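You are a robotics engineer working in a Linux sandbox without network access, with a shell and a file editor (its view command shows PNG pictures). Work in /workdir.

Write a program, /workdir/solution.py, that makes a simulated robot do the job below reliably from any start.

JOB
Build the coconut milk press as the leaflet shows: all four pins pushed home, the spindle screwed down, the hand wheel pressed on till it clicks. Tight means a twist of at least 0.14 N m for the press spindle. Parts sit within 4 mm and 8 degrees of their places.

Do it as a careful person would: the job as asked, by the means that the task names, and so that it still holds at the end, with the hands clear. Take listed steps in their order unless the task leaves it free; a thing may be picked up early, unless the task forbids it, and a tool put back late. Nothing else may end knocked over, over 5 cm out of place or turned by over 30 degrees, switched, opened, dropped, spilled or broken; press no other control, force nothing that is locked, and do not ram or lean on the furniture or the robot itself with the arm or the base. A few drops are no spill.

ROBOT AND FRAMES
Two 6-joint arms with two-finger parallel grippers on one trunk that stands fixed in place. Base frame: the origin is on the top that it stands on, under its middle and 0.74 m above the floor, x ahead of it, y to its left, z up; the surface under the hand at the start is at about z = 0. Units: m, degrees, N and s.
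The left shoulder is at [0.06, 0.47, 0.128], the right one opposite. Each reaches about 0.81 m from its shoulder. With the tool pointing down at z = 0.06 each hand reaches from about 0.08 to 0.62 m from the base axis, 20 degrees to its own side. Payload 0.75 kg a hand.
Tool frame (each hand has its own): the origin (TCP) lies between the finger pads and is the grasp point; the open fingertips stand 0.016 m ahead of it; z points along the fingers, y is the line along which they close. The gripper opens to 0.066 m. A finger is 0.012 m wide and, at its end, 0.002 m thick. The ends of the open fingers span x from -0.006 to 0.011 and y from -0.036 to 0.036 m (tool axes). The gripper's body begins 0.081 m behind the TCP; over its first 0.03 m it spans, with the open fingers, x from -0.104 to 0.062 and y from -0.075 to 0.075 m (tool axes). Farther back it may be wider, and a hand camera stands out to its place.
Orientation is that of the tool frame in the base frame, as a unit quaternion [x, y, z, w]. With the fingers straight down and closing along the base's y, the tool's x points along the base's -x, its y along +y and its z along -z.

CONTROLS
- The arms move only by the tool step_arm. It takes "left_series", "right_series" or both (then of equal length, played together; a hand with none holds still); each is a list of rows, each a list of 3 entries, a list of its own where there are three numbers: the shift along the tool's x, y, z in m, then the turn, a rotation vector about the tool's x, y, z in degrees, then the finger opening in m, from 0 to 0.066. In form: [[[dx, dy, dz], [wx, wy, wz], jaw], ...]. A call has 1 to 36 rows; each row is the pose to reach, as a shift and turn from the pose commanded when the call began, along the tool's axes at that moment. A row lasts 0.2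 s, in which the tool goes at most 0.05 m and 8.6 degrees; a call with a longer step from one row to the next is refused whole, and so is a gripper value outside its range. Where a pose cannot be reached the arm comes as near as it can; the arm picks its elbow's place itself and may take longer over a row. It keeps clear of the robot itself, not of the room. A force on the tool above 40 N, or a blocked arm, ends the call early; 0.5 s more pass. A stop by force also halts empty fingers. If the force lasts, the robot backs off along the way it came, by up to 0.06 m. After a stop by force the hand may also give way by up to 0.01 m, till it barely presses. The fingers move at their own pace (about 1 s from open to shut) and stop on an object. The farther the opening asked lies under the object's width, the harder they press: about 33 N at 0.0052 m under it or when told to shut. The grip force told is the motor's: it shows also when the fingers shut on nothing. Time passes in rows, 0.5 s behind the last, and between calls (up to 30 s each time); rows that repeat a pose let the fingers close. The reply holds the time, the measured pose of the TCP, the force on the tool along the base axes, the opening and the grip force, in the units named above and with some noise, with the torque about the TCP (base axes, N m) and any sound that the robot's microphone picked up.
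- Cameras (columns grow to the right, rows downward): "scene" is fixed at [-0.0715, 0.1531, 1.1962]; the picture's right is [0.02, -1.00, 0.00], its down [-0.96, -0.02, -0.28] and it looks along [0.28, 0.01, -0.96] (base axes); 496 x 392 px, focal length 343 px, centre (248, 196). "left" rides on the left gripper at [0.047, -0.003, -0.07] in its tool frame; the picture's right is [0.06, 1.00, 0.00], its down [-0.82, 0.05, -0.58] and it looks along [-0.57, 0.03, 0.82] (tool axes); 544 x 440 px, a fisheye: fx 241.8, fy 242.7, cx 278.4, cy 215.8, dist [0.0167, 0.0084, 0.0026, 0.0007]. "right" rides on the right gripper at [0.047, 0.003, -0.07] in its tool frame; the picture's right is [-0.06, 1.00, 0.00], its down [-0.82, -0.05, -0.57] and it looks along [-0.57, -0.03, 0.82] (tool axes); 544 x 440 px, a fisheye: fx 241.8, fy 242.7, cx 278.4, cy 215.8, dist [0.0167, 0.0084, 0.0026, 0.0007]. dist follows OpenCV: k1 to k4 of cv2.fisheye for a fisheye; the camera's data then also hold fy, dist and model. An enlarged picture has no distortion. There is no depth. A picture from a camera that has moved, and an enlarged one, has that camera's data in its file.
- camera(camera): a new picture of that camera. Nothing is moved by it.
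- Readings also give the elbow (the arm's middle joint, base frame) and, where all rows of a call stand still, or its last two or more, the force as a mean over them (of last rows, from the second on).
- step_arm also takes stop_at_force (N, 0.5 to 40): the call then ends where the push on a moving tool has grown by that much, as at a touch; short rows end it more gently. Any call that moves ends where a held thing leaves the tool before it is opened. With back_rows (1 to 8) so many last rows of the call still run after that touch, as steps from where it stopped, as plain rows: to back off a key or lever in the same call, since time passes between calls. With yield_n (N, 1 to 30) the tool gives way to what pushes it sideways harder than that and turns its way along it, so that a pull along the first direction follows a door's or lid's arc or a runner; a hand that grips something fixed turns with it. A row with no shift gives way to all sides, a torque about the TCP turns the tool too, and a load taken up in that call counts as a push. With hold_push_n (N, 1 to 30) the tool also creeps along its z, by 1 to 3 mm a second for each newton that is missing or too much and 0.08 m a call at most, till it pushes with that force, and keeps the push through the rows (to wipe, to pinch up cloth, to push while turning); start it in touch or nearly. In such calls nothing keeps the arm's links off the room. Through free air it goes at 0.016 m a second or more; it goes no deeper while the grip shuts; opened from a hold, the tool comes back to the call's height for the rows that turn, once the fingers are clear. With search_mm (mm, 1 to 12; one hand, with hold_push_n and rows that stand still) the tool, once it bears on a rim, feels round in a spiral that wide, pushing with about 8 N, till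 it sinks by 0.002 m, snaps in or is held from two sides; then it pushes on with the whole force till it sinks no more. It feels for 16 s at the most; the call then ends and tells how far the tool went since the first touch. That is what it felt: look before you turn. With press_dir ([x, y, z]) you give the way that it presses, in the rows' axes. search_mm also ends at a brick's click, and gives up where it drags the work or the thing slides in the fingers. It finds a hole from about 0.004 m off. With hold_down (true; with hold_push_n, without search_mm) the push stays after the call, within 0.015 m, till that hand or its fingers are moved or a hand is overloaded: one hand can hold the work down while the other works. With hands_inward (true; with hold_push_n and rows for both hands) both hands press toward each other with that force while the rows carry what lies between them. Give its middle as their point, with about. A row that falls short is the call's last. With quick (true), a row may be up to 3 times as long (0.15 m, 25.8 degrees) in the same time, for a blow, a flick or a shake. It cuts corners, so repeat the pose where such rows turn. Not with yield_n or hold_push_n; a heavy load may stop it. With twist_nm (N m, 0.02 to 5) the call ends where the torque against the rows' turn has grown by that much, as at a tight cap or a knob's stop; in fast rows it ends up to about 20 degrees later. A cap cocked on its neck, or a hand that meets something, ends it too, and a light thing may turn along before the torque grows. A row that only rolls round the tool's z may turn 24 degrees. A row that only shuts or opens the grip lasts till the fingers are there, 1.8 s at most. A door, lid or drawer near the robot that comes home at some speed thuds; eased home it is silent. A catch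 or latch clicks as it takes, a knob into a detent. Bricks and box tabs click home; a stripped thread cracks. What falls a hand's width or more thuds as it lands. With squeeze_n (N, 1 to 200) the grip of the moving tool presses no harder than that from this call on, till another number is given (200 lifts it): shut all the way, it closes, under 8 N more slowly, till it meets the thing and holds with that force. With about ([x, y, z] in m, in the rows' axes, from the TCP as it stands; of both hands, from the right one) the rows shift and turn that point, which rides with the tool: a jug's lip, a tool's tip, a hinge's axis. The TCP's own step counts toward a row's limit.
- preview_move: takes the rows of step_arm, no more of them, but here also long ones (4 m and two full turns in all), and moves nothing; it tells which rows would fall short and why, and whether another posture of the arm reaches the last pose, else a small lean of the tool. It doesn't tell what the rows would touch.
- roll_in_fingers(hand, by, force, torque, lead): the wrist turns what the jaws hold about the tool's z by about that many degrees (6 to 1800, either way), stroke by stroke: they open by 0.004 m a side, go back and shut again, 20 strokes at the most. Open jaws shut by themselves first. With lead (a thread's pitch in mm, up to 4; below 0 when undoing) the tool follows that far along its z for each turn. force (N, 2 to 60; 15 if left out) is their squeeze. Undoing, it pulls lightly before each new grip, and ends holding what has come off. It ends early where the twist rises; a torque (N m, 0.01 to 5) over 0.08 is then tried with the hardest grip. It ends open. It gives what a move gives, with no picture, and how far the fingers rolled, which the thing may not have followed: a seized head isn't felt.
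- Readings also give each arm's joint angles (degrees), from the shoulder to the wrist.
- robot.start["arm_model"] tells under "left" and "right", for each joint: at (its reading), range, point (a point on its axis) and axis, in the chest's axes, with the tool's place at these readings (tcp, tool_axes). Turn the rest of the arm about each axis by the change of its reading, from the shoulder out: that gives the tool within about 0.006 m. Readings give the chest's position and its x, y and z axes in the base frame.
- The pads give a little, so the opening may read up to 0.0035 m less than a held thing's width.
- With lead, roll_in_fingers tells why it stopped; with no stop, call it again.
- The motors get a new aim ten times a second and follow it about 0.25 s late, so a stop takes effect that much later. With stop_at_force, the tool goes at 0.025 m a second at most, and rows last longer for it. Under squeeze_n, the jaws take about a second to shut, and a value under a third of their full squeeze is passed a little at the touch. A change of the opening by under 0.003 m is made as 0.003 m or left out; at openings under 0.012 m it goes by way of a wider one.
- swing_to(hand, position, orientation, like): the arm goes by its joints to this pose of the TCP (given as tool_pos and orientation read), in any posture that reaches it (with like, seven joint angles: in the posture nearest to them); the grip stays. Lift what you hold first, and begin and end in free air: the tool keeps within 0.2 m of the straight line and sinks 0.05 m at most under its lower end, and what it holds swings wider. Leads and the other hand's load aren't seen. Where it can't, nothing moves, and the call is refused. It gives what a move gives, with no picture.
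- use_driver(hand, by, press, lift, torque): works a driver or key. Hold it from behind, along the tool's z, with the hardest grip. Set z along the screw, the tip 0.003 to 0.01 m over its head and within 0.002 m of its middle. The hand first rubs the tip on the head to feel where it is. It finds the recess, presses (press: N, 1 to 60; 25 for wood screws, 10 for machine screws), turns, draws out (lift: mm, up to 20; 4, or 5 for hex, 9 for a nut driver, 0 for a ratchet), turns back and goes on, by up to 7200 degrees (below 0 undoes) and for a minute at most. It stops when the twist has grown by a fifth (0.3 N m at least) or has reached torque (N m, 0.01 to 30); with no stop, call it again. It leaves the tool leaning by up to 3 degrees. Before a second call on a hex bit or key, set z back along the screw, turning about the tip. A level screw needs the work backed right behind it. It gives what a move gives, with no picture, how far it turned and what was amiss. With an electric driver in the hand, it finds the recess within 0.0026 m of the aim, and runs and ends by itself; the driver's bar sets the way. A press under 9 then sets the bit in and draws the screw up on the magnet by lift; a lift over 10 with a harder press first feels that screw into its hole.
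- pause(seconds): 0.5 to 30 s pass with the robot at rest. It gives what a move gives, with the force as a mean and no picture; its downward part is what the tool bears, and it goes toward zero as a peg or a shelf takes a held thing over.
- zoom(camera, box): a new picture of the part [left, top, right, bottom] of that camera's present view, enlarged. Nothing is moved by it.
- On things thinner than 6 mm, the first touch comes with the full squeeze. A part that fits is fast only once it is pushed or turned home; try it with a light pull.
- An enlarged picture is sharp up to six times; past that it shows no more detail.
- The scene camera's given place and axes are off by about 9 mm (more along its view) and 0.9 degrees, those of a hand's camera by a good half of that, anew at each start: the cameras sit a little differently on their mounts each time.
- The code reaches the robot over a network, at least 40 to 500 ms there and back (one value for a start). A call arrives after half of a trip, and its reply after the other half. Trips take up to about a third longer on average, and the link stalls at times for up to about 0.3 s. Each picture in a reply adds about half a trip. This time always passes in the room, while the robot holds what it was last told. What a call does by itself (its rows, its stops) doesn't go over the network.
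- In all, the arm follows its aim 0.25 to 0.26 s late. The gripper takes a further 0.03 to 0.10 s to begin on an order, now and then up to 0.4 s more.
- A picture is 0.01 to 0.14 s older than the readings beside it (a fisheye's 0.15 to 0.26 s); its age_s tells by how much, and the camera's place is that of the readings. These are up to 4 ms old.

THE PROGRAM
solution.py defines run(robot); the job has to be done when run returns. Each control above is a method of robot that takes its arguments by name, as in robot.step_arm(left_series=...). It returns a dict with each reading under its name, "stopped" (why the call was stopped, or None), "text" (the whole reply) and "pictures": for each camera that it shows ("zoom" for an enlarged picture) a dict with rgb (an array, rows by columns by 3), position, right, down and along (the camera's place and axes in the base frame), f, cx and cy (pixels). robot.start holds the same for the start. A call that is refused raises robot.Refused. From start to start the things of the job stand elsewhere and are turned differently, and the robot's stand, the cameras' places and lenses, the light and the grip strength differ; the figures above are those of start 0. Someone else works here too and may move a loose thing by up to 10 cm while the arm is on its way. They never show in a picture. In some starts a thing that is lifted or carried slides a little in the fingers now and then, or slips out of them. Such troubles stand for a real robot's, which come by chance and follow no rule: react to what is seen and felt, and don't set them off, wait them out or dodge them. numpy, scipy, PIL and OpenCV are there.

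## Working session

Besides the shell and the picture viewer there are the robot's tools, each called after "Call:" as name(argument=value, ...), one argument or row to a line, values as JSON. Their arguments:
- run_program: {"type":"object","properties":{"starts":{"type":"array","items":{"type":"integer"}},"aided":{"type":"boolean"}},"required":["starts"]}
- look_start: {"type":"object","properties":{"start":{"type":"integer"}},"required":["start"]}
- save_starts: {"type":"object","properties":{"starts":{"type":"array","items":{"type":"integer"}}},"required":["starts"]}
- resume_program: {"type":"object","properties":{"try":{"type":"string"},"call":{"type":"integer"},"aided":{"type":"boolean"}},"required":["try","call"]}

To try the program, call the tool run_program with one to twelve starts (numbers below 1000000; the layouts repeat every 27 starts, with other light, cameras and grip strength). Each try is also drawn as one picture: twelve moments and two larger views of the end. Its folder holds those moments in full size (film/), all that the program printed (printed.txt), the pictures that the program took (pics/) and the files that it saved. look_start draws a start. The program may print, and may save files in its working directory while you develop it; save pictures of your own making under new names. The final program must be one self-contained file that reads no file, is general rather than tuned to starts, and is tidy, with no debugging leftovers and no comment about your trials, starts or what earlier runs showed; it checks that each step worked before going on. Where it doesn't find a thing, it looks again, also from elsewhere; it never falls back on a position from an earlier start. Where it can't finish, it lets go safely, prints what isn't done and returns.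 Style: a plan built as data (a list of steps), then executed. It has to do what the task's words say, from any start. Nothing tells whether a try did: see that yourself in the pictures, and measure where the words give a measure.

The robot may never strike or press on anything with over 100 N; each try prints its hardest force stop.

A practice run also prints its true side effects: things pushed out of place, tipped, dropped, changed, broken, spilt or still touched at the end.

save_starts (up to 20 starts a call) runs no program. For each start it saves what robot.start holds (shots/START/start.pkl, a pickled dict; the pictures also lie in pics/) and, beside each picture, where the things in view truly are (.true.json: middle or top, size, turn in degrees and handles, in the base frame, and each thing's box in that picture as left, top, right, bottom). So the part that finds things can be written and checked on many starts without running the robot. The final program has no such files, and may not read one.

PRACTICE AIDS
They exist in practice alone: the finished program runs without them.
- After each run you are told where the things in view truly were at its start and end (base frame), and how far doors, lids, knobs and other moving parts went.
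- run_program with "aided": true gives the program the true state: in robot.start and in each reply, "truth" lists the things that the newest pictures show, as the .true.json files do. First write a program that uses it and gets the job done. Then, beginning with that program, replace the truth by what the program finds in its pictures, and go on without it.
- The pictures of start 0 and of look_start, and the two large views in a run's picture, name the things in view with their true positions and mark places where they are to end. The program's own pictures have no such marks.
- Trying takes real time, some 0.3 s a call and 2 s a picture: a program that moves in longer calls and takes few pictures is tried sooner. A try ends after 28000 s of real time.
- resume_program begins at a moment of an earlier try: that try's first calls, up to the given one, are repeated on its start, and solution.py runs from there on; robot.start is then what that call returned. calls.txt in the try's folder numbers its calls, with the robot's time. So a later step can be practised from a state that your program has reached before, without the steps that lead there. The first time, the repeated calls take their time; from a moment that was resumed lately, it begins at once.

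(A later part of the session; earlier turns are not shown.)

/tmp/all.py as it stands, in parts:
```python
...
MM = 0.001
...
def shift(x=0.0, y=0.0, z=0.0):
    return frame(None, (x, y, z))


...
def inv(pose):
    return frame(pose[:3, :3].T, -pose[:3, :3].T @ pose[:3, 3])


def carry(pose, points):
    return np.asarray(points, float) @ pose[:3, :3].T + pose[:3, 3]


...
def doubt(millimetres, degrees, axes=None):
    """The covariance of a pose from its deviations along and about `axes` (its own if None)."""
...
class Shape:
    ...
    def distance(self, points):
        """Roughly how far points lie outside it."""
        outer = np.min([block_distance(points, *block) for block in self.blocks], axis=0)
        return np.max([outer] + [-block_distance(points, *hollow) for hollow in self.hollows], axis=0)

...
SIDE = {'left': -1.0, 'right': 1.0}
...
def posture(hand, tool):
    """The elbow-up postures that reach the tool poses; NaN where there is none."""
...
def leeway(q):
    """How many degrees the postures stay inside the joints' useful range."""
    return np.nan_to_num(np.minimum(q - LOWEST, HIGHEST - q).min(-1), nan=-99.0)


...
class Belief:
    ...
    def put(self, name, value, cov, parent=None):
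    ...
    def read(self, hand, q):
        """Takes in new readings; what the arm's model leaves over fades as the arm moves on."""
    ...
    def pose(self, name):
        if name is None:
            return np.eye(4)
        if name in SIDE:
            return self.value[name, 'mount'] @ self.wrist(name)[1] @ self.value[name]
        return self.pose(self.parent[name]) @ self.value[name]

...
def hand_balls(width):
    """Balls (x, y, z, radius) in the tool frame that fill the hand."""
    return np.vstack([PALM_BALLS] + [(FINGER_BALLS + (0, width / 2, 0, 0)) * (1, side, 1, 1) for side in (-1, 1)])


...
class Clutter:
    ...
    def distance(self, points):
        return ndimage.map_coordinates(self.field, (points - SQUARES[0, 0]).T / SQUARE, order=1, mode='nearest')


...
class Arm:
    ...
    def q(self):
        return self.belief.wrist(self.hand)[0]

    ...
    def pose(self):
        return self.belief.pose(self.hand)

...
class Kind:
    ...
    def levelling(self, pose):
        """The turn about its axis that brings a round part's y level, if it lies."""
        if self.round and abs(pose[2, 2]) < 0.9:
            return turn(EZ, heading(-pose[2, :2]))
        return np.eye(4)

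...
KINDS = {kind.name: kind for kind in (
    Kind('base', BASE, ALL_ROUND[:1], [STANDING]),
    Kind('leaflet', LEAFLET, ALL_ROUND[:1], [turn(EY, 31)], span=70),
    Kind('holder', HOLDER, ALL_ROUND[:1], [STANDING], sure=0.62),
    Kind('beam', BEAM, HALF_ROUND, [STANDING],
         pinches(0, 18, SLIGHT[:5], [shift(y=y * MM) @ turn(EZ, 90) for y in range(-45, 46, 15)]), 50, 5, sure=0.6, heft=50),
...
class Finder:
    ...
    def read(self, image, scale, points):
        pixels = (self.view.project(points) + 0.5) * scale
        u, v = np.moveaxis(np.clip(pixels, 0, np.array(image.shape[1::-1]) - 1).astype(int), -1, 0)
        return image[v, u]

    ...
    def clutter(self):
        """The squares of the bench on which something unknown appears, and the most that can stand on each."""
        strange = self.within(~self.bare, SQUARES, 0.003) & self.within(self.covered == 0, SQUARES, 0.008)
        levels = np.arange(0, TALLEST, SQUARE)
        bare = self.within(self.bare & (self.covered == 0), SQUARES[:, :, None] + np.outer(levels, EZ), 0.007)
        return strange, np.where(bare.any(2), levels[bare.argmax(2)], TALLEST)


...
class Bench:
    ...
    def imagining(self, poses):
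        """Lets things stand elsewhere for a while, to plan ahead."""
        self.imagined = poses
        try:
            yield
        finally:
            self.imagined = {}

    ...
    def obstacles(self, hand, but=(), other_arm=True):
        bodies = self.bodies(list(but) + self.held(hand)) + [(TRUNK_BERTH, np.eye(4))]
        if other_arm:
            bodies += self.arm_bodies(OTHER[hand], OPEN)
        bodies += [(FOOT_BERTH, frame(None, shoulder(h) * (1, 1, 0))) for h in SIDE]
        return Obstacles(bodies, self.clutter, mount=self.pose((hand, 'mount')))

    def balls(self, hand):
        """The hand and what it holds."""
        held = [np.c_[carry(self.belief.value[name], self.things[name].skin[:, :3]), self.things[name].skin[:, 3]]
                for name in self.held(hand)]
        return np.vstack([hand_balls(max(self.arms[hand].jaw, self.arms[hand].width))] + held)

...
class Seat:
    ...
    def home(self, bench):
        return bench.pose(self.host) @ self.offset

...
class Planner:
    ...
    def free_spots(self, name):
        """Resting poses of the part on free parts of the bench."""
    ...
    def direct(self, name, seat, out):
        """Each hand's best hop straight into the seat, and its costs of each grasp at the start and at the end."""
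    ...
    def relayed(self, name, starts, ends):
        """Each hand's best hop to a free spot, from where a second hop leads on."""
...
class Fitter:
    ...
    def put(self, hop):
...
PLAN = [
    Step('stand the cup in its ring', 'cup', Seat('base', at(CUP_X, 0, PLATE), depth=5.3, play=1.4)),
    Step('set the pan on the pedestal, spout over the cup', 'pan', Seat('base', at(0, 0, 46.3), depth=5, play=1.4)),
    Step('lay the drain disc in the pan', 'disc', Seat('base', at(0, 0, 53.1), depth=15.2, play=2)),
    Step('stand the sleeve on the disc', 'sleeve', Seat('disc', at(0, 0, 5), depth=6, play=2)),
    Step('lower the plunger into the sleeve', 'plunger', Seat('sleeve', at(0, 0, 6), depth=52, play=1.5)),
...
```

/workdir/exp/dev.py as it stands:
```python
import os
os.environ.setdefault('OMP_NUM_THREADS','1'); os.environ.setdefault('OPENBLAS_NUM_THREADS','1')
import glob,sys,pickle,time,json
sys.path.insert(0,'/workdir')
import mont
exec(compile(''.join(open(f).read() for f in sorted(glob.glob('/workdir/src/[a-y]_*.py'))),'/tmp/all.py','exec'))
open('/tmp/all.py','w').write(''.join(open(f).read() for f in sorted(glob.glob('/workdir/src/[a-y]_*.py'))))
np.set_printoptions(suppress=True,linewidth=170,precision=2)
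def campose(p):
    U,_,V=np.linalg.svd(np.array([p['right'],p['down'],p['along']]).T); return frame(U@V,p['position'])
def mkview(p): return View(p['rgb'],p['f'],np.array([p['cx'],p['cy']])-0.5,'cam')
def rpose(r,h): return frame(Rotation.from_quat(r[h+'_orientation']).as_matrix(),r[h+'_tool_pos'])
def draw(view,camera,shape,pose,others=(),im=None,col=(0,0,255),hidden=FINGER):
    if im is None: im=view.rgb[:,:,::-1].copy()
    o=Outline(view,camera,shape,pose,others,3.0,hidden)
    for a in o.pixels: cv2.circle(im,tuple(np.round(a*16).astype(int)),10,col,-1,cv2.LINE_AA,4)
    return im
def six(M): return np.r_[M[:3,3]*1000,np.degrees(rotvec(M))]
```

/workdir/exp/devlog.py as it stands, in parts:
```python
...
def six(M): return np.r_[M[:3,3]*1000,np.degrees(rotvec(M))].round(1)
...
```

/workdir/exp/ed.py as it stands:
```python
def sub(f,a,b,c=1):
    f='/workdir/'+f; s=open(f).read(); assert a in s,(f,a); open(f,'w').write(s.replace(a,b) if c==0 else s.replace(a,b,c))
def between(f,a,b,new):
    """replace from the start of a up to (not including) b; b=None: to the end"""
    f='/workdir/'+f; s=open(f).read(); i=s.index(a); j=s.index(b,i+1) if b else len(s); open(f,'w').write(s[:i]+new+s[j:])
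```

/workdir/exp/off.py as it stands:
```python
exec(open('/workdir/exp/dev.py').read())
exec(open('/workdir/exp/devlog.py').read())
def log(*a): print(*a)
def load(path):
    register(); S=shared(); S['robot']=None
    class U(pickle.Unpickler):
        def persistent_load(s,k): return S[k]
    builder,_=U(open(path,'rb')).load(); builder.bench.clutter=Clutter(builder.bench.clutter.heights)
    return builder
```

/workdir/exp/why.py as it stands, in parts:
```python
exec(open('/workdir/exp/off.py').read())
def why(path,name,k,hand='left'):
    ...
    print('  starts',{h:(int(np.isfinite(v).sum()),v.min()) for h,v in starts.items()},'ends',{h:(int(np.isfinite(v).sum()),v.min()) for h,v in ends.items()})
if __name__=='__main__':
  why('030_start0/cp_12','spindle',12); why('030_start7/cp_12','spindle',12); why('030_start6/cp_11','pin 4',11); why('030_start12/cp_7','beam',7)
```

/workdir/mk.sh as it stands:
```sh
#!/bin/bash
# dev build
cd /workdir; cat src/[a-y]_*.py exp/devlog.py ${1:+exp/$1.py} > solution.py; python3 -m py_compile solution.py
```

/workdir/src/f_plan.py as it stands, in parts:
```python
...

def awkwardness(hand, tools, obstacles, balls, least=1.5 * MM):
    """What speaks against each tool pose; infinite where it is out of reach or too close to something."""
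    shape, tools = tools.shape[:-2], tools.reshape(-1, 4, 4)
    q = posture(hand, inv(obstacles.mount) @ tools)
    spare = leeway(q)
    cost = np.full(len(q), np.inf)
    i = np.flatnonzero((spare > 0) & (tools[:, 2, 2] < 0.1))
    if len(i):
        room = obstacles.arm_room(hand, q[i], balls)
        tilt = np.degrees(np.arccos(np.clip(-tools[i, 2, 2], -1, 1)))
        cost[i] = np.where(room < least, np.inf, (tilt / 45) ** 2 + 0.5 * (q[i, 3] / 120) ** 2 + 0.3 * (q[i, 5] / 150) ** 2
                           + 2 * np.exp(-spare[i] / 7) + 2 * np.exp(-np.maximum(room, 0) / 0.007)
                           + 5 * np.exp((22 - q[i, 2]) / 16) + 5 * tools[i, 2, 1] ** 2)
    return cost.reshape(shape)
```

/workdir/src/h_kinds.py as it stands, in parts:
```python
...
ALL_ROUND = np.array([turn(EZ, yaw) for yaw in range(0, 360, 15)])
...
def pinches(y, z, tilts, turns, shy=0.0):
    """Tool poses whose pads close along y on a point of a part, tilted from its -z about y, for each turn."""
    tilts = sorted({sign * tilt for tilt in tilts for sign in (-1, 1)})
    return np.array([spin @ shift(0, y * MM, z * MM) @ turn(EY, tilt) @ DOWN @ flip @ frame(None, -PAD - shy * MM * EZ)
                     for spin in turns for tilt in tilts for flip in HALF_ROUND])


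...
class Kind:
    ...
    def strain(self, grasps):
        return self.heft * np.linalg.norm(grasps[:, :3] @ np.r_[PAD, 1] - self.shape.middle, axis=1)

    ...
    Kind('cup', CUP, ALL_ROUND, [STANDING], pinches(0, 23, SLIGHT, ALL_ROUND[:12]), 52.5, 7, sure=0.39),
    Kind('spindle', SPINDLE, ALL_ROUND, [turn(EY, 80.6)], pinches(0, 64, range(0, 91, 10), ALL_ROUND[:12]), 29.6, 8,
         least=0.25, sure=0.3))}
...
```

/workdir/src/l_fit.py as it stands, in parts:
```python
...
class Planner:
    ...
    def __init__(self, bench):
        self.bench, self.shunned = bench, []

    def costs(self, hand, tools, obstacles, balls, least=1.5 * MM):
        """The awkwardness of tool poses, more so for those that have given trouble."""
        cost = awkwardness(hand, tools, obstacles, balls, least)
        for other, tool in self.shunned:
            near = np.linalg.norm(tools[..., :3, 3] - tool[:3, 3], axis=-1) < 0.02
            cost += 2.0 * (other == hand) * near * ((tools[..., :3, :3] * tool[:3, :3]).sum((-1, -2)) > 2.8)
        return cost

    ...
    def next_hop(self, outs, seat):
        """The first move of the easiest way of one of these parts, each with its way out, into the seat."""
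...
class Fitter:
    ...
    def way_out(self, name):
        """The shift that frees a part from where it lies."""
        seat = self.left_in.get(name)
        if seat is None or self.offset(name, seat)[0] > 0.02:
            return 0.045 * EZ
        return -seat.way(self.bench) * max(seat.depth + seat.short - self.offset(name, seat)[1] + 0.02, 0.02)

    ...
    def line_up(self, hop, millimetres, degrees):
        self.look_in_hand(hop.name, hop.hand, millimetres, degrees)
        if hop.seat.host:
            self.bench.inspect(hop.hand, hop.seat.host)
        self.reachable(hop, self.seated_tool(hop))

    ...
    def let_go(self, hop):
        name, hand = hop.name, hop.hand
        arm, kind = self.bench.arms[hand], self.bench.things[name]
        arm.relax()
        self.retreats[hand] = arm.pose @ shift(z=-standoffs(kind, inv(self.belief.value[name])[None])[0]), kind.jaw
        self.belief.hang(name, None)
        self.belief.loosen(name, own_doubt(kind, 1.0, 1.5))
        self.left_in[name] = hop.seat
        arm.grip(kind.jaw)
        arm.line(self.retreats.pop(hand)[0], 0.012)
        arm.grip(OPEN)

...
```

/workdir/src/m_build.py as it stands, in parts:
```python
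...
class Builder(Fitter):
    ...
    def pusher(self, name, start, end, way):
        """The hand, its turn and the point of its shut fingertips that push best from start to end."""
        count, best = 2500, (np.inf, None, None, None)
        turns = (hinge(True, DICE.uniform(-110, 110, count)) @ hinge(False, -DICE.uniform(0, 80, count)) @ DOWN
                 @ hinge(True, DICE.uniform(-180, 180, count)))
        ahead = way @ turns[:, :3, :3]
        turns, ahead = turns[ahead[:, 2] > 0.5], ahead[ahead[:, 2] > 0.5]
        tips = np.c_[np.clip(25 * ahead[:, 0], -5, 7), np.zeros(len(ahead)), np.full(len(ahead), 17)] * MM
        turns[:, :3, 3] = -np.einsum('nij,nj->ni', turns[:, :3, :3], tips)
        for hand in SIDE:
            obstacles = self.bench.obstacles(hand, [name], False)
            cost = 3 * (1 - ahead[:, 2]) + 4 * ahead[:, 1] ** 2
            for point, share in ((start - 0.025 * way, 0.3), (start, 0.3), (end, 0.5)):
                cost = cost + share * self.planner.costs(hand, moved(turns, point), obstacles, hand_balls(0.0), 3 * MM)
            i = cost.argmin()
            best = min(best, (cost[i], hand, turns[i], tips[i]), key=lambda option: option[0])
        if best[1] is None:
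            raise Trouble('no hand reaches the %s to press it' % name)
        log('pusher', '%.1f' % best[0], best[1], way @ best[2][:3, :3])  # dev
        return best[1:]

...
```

```bash
cd /workdir; cat > /tmp/e1.py <<'EOF'
exec(open('/workdir/exp/ed.py').read())
F='src/l_fit.py'
sub(F,"        self.left_in[name] = hop.seat\n","        if hop.seat.host:\n            self.left_in[name] = hop.seat\n")
sub(F,"            del self.left_in[hop.name]\n","")
sub(F,'''            for name in [name for name in kind.names if name in lying and name not in imagined][:1]:
                later''','''            names = [name for name in kind.names if name in lying and name not in imagined]
            if names and seat.host in self.bench.things:
                name = names[0]
                later''')
EOF
python3 /tmp/e1.py; python3 - <<'EOF'
import json,collections
c=collections.Counter()
for s in range(20):
    T=json.load(open('/workdir/shots/%d/pics/000_scene.true.json'%s))['things']
    for t in T: c[t['name']]+=1
print(c)
for t in T:
    if t['name'] not in ('cross pin',): print({k:v for k,v in t.items() if k!='box'})
EOF
ls runs/030_start7 | head -50
```

```text
Counter({'cross pin': 80, 'pine upright': 40, 'steel cup': 20, 'spouted drip pan': 20, 'drain disc': 20, 'perforated sleeve': 20, 'wooden plunger': 20, 'cross beam': 20, 'press spindle': 20, 'hand wheel': 20, 'steel spindle': 16, 'brass back plate': 13, 'upright holder': 4, 'pin rest': 4, 'toothed fin': 3})
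{'name': 'steel cup', 'centre': [0.434, -0.28, 0.017], 'size': [0.054, 0.053, 0.034], 'yaw': -145.0, 'tilt': 0, 'foot_top_z': [0.0, 0.034]}
{'name': 'spouted drip pan', 'centre': [0.434, -0.136, 0.011], 'size': [0.104, 0.136, 0.022], 'yaw': -107.0, 'tilt': 0, 'foot_top_z': [0.0, 0.022]}
{'name': 'drain disc', 'centre': [0.15, -0.179, 0.015], 'size': [0.091, 0.091, 0.03], 'yaw': 67.0, 'tilt': 0, 'foot_top_z': [0.0, 0.03]}
{'name': 'perforated sleeve', 'centre': [0.198, -0.041, 0.029], 'size': [0.079, 0.079, 0.058], 'yaw': -50.0, 'tilt': 0, 'foot_top_z': [0.0, 0.058]}
{'name': 'wooden plunger', 'centre': [0.608, 0.396, 0.035], 'size': [0.07, 0.07, 0.07], 'yaw': -42.0, 'tilt': 0, 'foot_top_z': [0.0, 0.07]}
{'name': 'pine upright', 'centre': [0.133, 0.264, 0.086], 'size': [0.03, 0.026, 0.172], 'yaw': 101.0, 'tilt': 0, 'foot_top_z': [0.0, 0.172]}
{'name': 'pine upright', 'centre': [0.455, 0.447, 0.086], 'size': [0.03, 0.026, 0.172], 'yaw': 30.0, 'tilt': 0, 'foot_top_z': [0.0, 0.172]}
{'name': 'cross beam', 'centre': [0.485, 0.261, 0.016], 'size': [0.23, 0.05, 0.032], 'yaw': 6.0, 'tilt': 0, 'foot_top_z': [0.0, 0.032]}
{'name': 'press spindle', 'centre': [0.043, 0.327, 0.013], 'size': [0.03, 0.03, 0.086], 'yaw': -139.0, 'tilt': 81, 'foot_top_z': [-0.011, 0.036]}
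{'name': 'hand wheel', 'centre': [0.423, 0.557, 0.015], 'size': [0.056, 0.056, 0.03], 'yaw': -61.0, 'tilt': 0, 'foot_top_z': [0.0, 0.03]}
{'name': 'steel spindle', 'centre': [0.385, -0.545, 0.085], 'size': [0.024, 0.024, 0.146], 'yaw': -90.0, 'tilt': 0, 'foot_top_z': [0.012, 0.158]}
{'name': 'brass back plate', 'centre': [0.435, -0.395, 0.02], 'size': [0.058, 0.058, 0.004], 'yaw': 0.0, 'tilt': 0, 'foot_top_z': [0.018, 0.023]}
calls.txt
chart358.png
chart88.png
cp_0.pkl
cp_1.pkl
cp_10.pkl
cp_11.pkl
cp_12.pkl
cp_2.pkl
cp_3.pkl
cp_4.pkl
cp_5.pkl
cp_6.pkl
cp_7.pkl
cp_8.pkl
cp_9.pkl
film
film.png
final.jpg
log.txt
pics
printed.txt
seen.pkl
solution.py
texts.txt
view358_0.jpg
view88_0.jpg
view88_1.jpg
view88_2.jpg
view88_3.jpg
view88_4.jpg
view88_5.jpg
view88_6.jpg
view88_7.jpg
```

```bash
cd /workdir; cat > exp/plansim.py <<'EOF'
exec(open('/workdir/exp/off.py').read())
def log(*a):
    if a[0] in('RESCUE','CLEARING'): print(*a,end=' ')
def sim(path):
    B=load(path); b=B.bench
    if not hasattr(b,'imagined'): b.imagined={}; b.__dict__.pop('pose',None); B.scout.mistaken=[]; B.planner.least=1.5*MM
    t0=time.time()
    for k,step in enumerate(PLAN):
        for n in range(5):
            try: hop=B.choose([(KINDS[s.part],s.seat) for s in PLAN[k:]])
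            except Trouble as e: print('TROUBLE',e); return
            print('%s%s:%s%.1f'%(hop.name.replace(' ',''),'' if hop.seat.host else '~',hop.hand[0],hop.cost),end=' ')
            P=hop.seat.home(b)
            b.belief.put(hop.name,P,doubt(1,1))
            if hop.seat.host: B.scout.settled.add(hop.name); break
    print('%.0fs'%(time.time()-t0))
if __name__=='__main__':
  for s in sys.argv[2:]:
    print('--',s,end=' '); sim('/workdir/runs/%s_start%s/cp_0.pkl'%(sys.argv[1],s))
EOF
(python3 exp/plansim.py 030 7 6 2 5 9 > /tmp/p1.txt 2>&1 &  python3 exp/plansim.py 030 12 3 8 10 11 0 > /tmp/p2.txt 2>&1; wait); cat /tmp/p1.txt /tmp/p2.txt
```

```text
-- 7 cup:l1.3 pan~:r6.5 pan:l2.3 disc:r4.6 sleeve:l3.8 plunger:l2.8 upright2:l4.3 upright1:l0.6 beam:l2.3 pin1~:l9.4 pin1:l3.4 pin2:l7.7 pin3:l6.0 pin4:l3.1 TROUBLE no grasp brings the spindle to its place
-- 6 cup:l3.9 pan:l4.5 disc~:r4.9 disc:l1.2 sleeve:l0.4 plunger:l2.4 upright1:l1.6 upright2:l0.4 beam:l1.8 pin1~:l9.1 pin1:l2.9 pin2~:l9.5 pin2:l2.7 pin3:l5.3 pin4:l4.2 spindle:l6.1 wheel:l1.6 12s
-- 2 cup:l1.9 pan:r5.8 disc:r4.6 sleeve:l0.6 plunger:l2.1 upright2:l2.5 upright1:l1.6 beam:l2.2 pin1~:l9.3 pin1:l3.3 pin2~:l9.5 pin2:l2.7 pin3:l9.7 pin4:l4.6 spindle:l5.0 wheel:l2.0 12s
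-- 5 cup:l1.5 pan:r5.7 disc:r4.5 sleeve:l2.8 plunger:l2.2 upright1:l3.0 upright2:l0.6 beam:l2.6 pin1~:l9.4 pin1:l3.4 pin2:l7.4 pin3:l4.7 pin4:l2.3 spindle~:l15.1 spindle:l4.8 wheel:l2.2 11s
-- 9 cup:l1.4 pan~:r6.5 pan:l2.3 disc:r4.5 sleeve:l2.6 plunger:l2.3 upright1:l2.9 upright2:l2.2 beam:l4.8 pin1~:l9.7 pin1:l3.3 pin2:l8.1 pin3:l6.9 pin4:l3.3 spindle:l6.2 wheel:l2.4 11s
-- 12 cup:l1.7 pan:r5.5 disc:r4.3 sleeve:r3.6 plunger:l3.2 upright1:l3.5 upright2:l2.6 beam:l2.9 pin1~:l9.3 pin1:l3.4 pin2:l7.2 pin3:l4.5 pin4:l2.3 spindle:l5.2 wheel:l2.5 10s
-- 3 cup:l2.9 pan:r5.8 disc:r4.7 sleeve:r4.0 plunger:l2.1 upright1:l3.4 upright2:l0.5 beam:l2.4 pin1~:l9.8 pin1:l3.3 pin3:l8.0 pin2:l5.8 pin4:l3.4 spindle:l6.0 wheel:l2.1 11s
-- 8 cup:l2.0 pan:r5.5 disc:r4.3 sleeve:r3.6 plunger:l2.1 upright2:l2.7 upright1:l0.7 beam:l2.5 pin1~:l9.2 pin1:l3.4 pin2:l7.2 pin3:l4.4 pin4:l2.2 spindle:l5.9 wheel:l2.1 10s
-- 10 cup:r3.9 pan:l2.2 disc:l1.6 sleeve:r3.9 plunger:l2.4 upright2:l2.9 upright1:l0.6 beam:l2.6 pin1~:l9.9 pin1:l3.3 pin2~:l9.6 pin2:l2.7 pin3:l8.0 pin4:l4.0 spindle:l10.2 wheel:l2.1 10s
-- 11 cup:l1.4 pan:r5.9 disc:r4.6 sleeve:l2.7 plunger:l2.2 upright2:l3.2 upright1:l1.0 beam:l3.4 pin1~:l9.5 pin1:l3.4 pin2:l7.5 pin4:l5.1 pin3:l2.4 spindle:l4.8 wheel:l2.4 11s
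-- 0 cup:l1.2 pan:l2.5 disc~:r4.9 disc:l1.1 sleeve:l2.8 plunger:l2.1 upright2:l1.1 upright1:l0.9 beam:l2.4 pin1~:l9.2 pin1:l2.7 pin4:l8.6 pin2:l3.6 pin3:l2.7 TROUBLE no grasp brings the spindle to its place
```

```bash
cd /workdir; cat > /tmp/t.py <<'EOF'
exec(open('/workdir/exp/plansim.py').read().split("if __name__")[0])
B=load('/workdir/runs/030_start7/cp_0.pkl'); b=B.bench
b.imagined={}; b.__dict__.pop('pose',None); B.scout.mistaken=[]; B.planner.least=1.5*MM
print(six(b.pose('spindle')),six(b.pose('base')))
im={}
for s in PLAN:
    K=KINDS[s.part]; n=[n for n in K.names if n not in im][0]
    print(n,B.planner.ease('spindle',im))
    if n=='spindle': break
    with b.imagining(im): im[n]=s.seat.home(b)
st=B.planner.starts('spindle')
with b.imagining(im): ends=B.planner.direct('spindle',PLAN[12].seat,st)[1]
print({h:(np.isfinite(v).sum(),v.min()) for h,v in st.items()},{h:(np.isfinite(v).sum(),v.min()) for h,v in ends.items()})
print([h.cost for h in B.planner.relayed('spindle',st,ends,im)], len(B.planner.free_spots('spindle',0.05)))
EOF
python3 /tmp/t.py; sed -i 's/^if __name__.*//; s/^  why(.*//' exp/why.py
```

```text
[464.5  99.8   5.6  51.8  68.3 -61. ] [390.7  84.8   0.1   0.    0.    0.1]
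cup inf
pan inf
disc inf
sleeve inf
plunger inf
upright 1 inf
upright 2 inf
beam inf
pin 1 inf
pin 2 inf
pin 3 inf
pin 4 inf
spindle inf
{'left': (np.int64(0), np.float64(inf)), 'right': (np.int64(0), np.float64(inf))} {'left': (np.int64(432), np.float64(1.4343435087830558)), 'right': (np.int64(264), np.float64(4.280164101111515))}
[np.float64(inf), np.float64(inf)] 90
```

```bash
cd /workdir; cat > /tmp/t.py <<'EOF'
exec(open('/workdir/exp/off.py').read())
def why(B,name,hand='left'):
    b=B.bench; K=b.things[name]
    P=b.pose(name)@K.levelling(b.pose(name)); print(name,six(P),P[:3,2],carry(P,[0,0,0.064]))
    ob=b.obstacles(hand,[name],False); balls=hand_balls(K.jaw); names=[n for n in b.things if n!=name]+['trunk','foot','foot']
    T=P@K.grasps; q=posture(hand,inv(ob.mount)@T); lee=leeway(q); ok=(T[:,2,2]<0.1)&(lee>-3)
    rows=[]
    for t,qq,l in zip(T[ok],q[ok],lee[ok]):
        pts=carry(t,balls[:,:3]); d={n:(s.distance(carry(inv(p),pts))-balls[:,3]).min() for n,(s,p) in zip(names,ob.bodies)}
        d['clutter']=(b.clutter.distance(pts)-balls[:,3]).min(); d['floor']=(pts[:,2]-balls[:,3]).min()
        n=min(d,key=d.get); rows.append((d[n]*1000,n,t[:3,2],qq.round(),l,{k:round(v*1000) for k,v in d.items() if v<0.01}))
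    for r in sorted(rows,key=lambda r:-r[0])[:8]: print('  %.1f'%r[0],*r[1:4],'%.0f'%r[4],r[5])
B=load('/workdir/runs/030_start7/cp_0.pkl'); b=B.bench
b.imagined={}; b.__dict__.pop('pose',None); B.scout.mistaken=[]; B.planner.least=1.5*MM
why(B,'spindle')
for n in b.things: print(n,(carry(b.pose(n),b.things[n].shape.middle)*1000).round())
EOF
python3 /tmp/t.py; python3 - <<'EOF'
import json
for t in json.load(open('/workdir/shots/7/pics/000_scene.true.json'))['things']:
    if 'spindle' in t['name']: print(t)
EOF
```

```text
spindle [464.5  99.8   5.6  51.8  68.3 -61. ] [ 0.3 -0.9  0.2] [0.5 0.  0. ]
  -1.6 base [ 0.  -0.2 -1. ] [ 44.  54.  43.   4.  75. 149.] 12 {'base': -2, 'floor': 7}
  -1.6 base [ 0.  -0.2 -1. ] [ 44.  54.  43.   4.  75. -31.] 12 {'base': -2, 'floor': 7}
  -8.3 base [ 0.2  0.1 -1. ] [ 51.  58.  36. -15.  81. 161.] 7 {'base': -8, 'floor': 2}
  -8.3 base [ 0.2  0.1 -1. ] [ 51.  58.  36. -15.  81. -19.] 8 {'base': -8, 'floor': 2}
  -10.0 base [ 0.5  0.2 -0.9] [ 55.  53.  48. -31.  72.  -6.] 13 {'base': -10, 'floor': -3}
  -12.2 base [ 0.3 -0.1 -1. ] [ 49.  47.  57. -12.  61. -20.] 19 {'base': -12, 'floor': 1}
  -12.2 base [ 0.3 -0.1 -1. ] [ 49.  47.  57. -12.  61. 160.] 8 {'base': -12, 'floor': 1}
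  -17.7 base [ 0.5 -0.  -0.9] [ 54.  45.  65. -32.  54.  -2.] 21 {'base': -18, 'floor': -4}
base [358.  85.  25.]
leaflet [ 685. -136.   87.]
holder [415. 357.  14.]
beam [259. 266.  16.]
rest [237. 412.  10.]
pin 1 [242. 357.  15.]
pin 2 [238. 393.  15.]
pin 3 [237. 430.  15.]
pin 4 [234. 467.  16.]
upright 1 [337. 424.  86.]
upright 2 [338. 428.  86.]
pan [ 433. -130.   11.]
plunger [574. 194.  35.]
wheel [454. 472.  15.]
cup [208. 110.  17.]
spindle [476.  59.  13.]
sleeve [ 217. -183.   29.]
disc [ 412. -272.   15.]
{'name': 'press spindle', 'centre': [0.481, 0.059, 0.013], 'size': [0.03, 0.03, 0.086], 'yaw': 176.0, 'tilt': 81, 'foot_top_z': [-0.013, 0.039], 'box': [313, 205, 324, 218]}
```

View /workdir/runs/030_start7/view88_0.jpg

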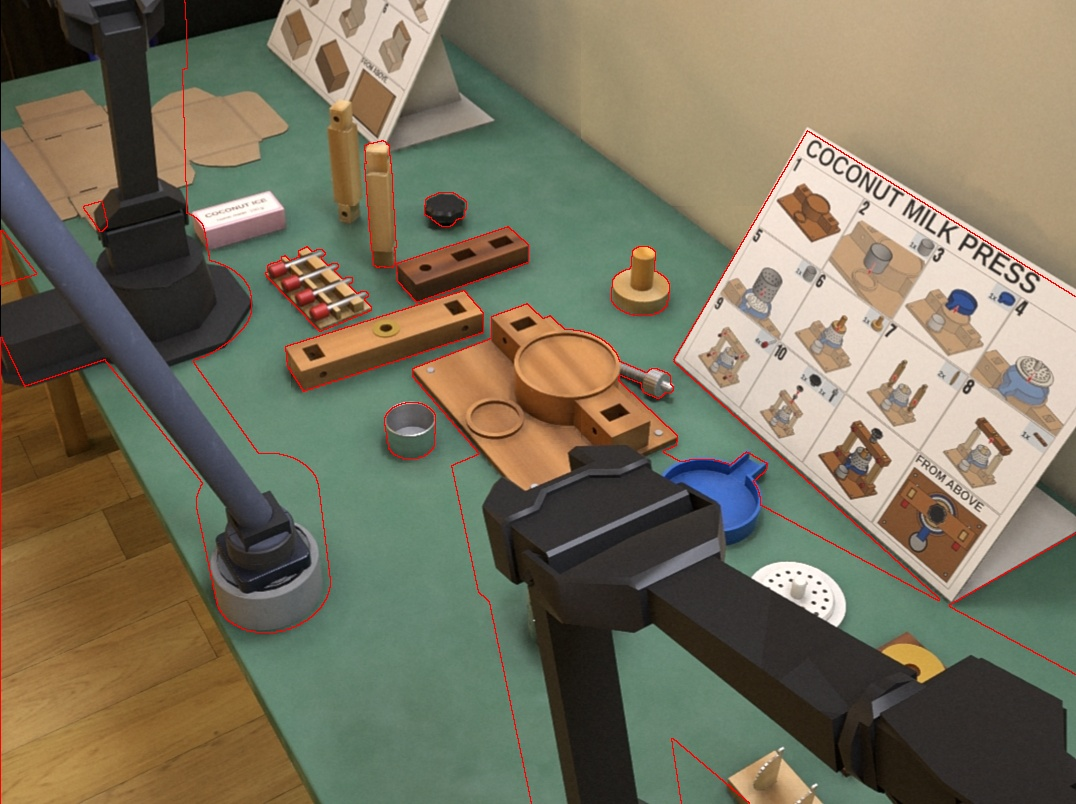

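```bash
cd /workdir; cat > /tmp/e1.py <<'EOF'
exec(open('/workdir/exp/ed.py').read())
F='src/l_fit.py'
sub(F,"self.bench, self.shunned, self.least = bench, [], 1.5 * MM","self.bench, self.shunned = bench, []")
sub(F,"balls, more=0.0):","balls, least=1.5 * MM):")
sub(F,"balls, self.least + more)","balls, least)")
sub(F,"balls, self.least)","balls)")
sub(F,"        self.planner.least = 1.5 * MM\n","")
between(F,"        hop = (self.planner.rescue(jobs","            for name in names:\n                self.scout.distrust",'''        hop = self.planner.rescue(jobs, lying) or self.planner.next_hop({name: self.way_out(name) for name in names}, seat)
        if hop is None or hop.cost > 18.0:
            hop = self.planner.clearing(names, lying) or hop
        if hop is None:
''')
between(F,"        pairs = [(self.ease(name, {other","            if hop:\n                log('CLEARING'",'''        hard = min(self.ease(name, {}) for name in names)
        for cost, other in sorted((min(self.ease(name, {other: shift(z=1.0)}) for name in names), other) for other in lying
                                  if other not in names):
            kind = self.bench.things[other]
            ends = dict.fromkeys(SIDE, kind.strain(kind.grasps))
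            hop = cost < hard - 5.0 and cheapest(self.relayed(other, self.starts(other), ends, {}))
''')
sub('src/m_build.py',"obstacles, hand_balls(0.0), 1.5 * MM)","obstacles, hand_balls(0.0), 3 * MM)")
F='src/f_plan.py'
between(F,"        cost[i] = np.where(room < least","    return cost.reshape(shape)",'''        cramp = np.where(room < least - 3 * MM, np.inf, 5 * np.maximum(least - room, 0) / MM)
        cost[i] = (cramp + (tilt / 45) ** 2 + 0.5 * (q[i, 3] / 120) ** 2 + 0.3 * (q[i, 5] / 150) ** 2 + 5 * tools[i, 2, 1] ** 2
                   + 2 * np.exp(-spare[i] / 7) + 2 * np.exp(-np.maximum(room, 0) / 0.007) + 5 * np.exp((22 - q[i, 2]) / 16))
''')
sub('src/h_kinds.py',"pinches(0, 64, range(0, 91, 10), ALL_ROUND[:12]), 29.6, 8,","pinches(0, 64, range(0, 91, 10), ALL_ROUND[:12]), 29.6, 5,")
sub('exp/plansim.py',"; B.planner.least=1.5*MM","")
EOF
python3 /tmp/e1.py; (python3 exp/plansim.py 030 7 6 2 5 9 > /tmp/p1.txt 2>&1 &  python3 exp/plansim.py 030 12 3 8 10 11 0 > /tmp/p2.txt 2>&1; wait); cat /tmp/p1.txt /tmp/p2.txt
```

```text
-- 7 cup:l1.3 pan~:r6.5 pan:l2.3 disc:r4.6 sleeve:l3.8 plunger:l2.8 upright2:l4.3 upright1:l0.6 beam:l2.3 pin1~:l9.4 pin1:l3.4 pin2:l7.7 pin3:l6.0 pin4:l3.1 spindle:r11.6 wheel:l2.2 13s
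-- 6 cup:l3.9 pan:l4.5 disc~:r4.9 disc:l1.2 sleeve:l0.4 plunger:l2.4 upright1:l1.6 upright2:l0.4 beam:l1.8 pin1~:l9.1 pin1:l2.9 pin2~:l9.5 pin2:l2.7 pin3:l5.3 pin4:l4.2 spindle:l6.1 wheel:l1.6 13s
-- 2 cup:l1.9 pan:r5.8 disc:r4.6 sleeve:l0.6 plunger:l2.1 upright2:l2.5 upright1:l1.6 beam:l2.2 pin1~:l9.3 pin1:l3.3 pin2~:l9.5 pin2:l2.7 pin3:l9.7 pin4:l4.6 spindle:l5.0 wheel:l2.0 13s
-- 5 cup:l1.5 pan:r5.7 disc:r4.5 sleeve:l2.8 plunger:l2.2 upright1:l3.0 upright2:l0.6 beam:l2.6 pin1~:l9.4 pin1:l3.4 pin2:l7.4 pin3:l4.7 pin4:l2.3 spindle:l12.9 wheel:l2.2 11s
-- 9 cup:l1.4 pan~:r6.5 pan:l2.3 disc:r4.5 sleeve:l2.6 plunger:l2.3 upright1:l2.9 upright2:l2.2 beam:l4.8 pin1~:l9.7 pin1:l3.3 pin2:l8.1 pin3:l6.9 pin4:l3.3 spindle:l5.9 wheel:l2.4 13s
-- 12 cup:l1.7 pan:r5.5 disc:r4.3 sleeve:r3.6 plunger:l3.2 upright1:l3.5 upright2:l2.6 beam:l2.9 pin1:l6.7 pin2:l7.2 pin3:l4.5 pin4:l2.3 spindle:l5.2 wheel:l2.5 10s
-- 3 cup:l2.9 pan:r5.8 disc:r4.7 sleeve:r4.0 plunger:l2.1 upright1:l3.4 upright2:l0.5 beam:l2.4 pin1~:l9.8 pin1:l3.3 pin3:l8.0 pin2:l5.8 pin4:l3.4 spindle:l6.0 wheel:l2.1 11s
-- 8 cup:l2.0 pan:r5.5 disc:r4.3 sleeve:r3.6 plunger:l2.1 upright2:l2.7 upright1:l0.7 beam:l2.5 pin1~:l9.2 pin1:l3.4 pin2:l7.2 pin3:l4.4 pin4:l2.2 spindle:l5.9 wheel:l2.1 12s
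-- 10 cup:r3.9 pan:l2.2 disc:l1.6 sleeve:r3.9 plunger:l2.4 upright2:l2.9 upright1:l0.6 beam:l2.6 pin1~:l9.9 pin1:l3.3 pin2~:l9.6 pin2:l2.7 pin3:l8.0 pin4:l4.0 spindle:l9.6 wheel:l2.1 12s
-- 11 cup:l1.4 pan:r5.9 disc:r4.6 sleeve:l2.7 plunger:l2.2 upright2:l3.2 upright1:l1.0 beam:l3.4 pin1~:l9.5 pin1:l3.4 pin2:l7.5 pin4:l5.1 pin3:l2.4 spindle:l4.8 wheel:l2.4 12s
-- 0 cup:l1.2 pan:l2.5 disc~:r4.9 disc:l1.1 sleeve:l2.8 plunger:l2.1 upright2:l1.1 upright1:l0.9 beam:l2.4 pin1~:l9.2 pin1:l2.7 pin4:l8.6 pin2:l3.6 pin3:l2.7 TROUBLE no grasp brings the spindle to its place
```

```bash
cd /workdir; ./mk.sh
```

```text
(no output)
```

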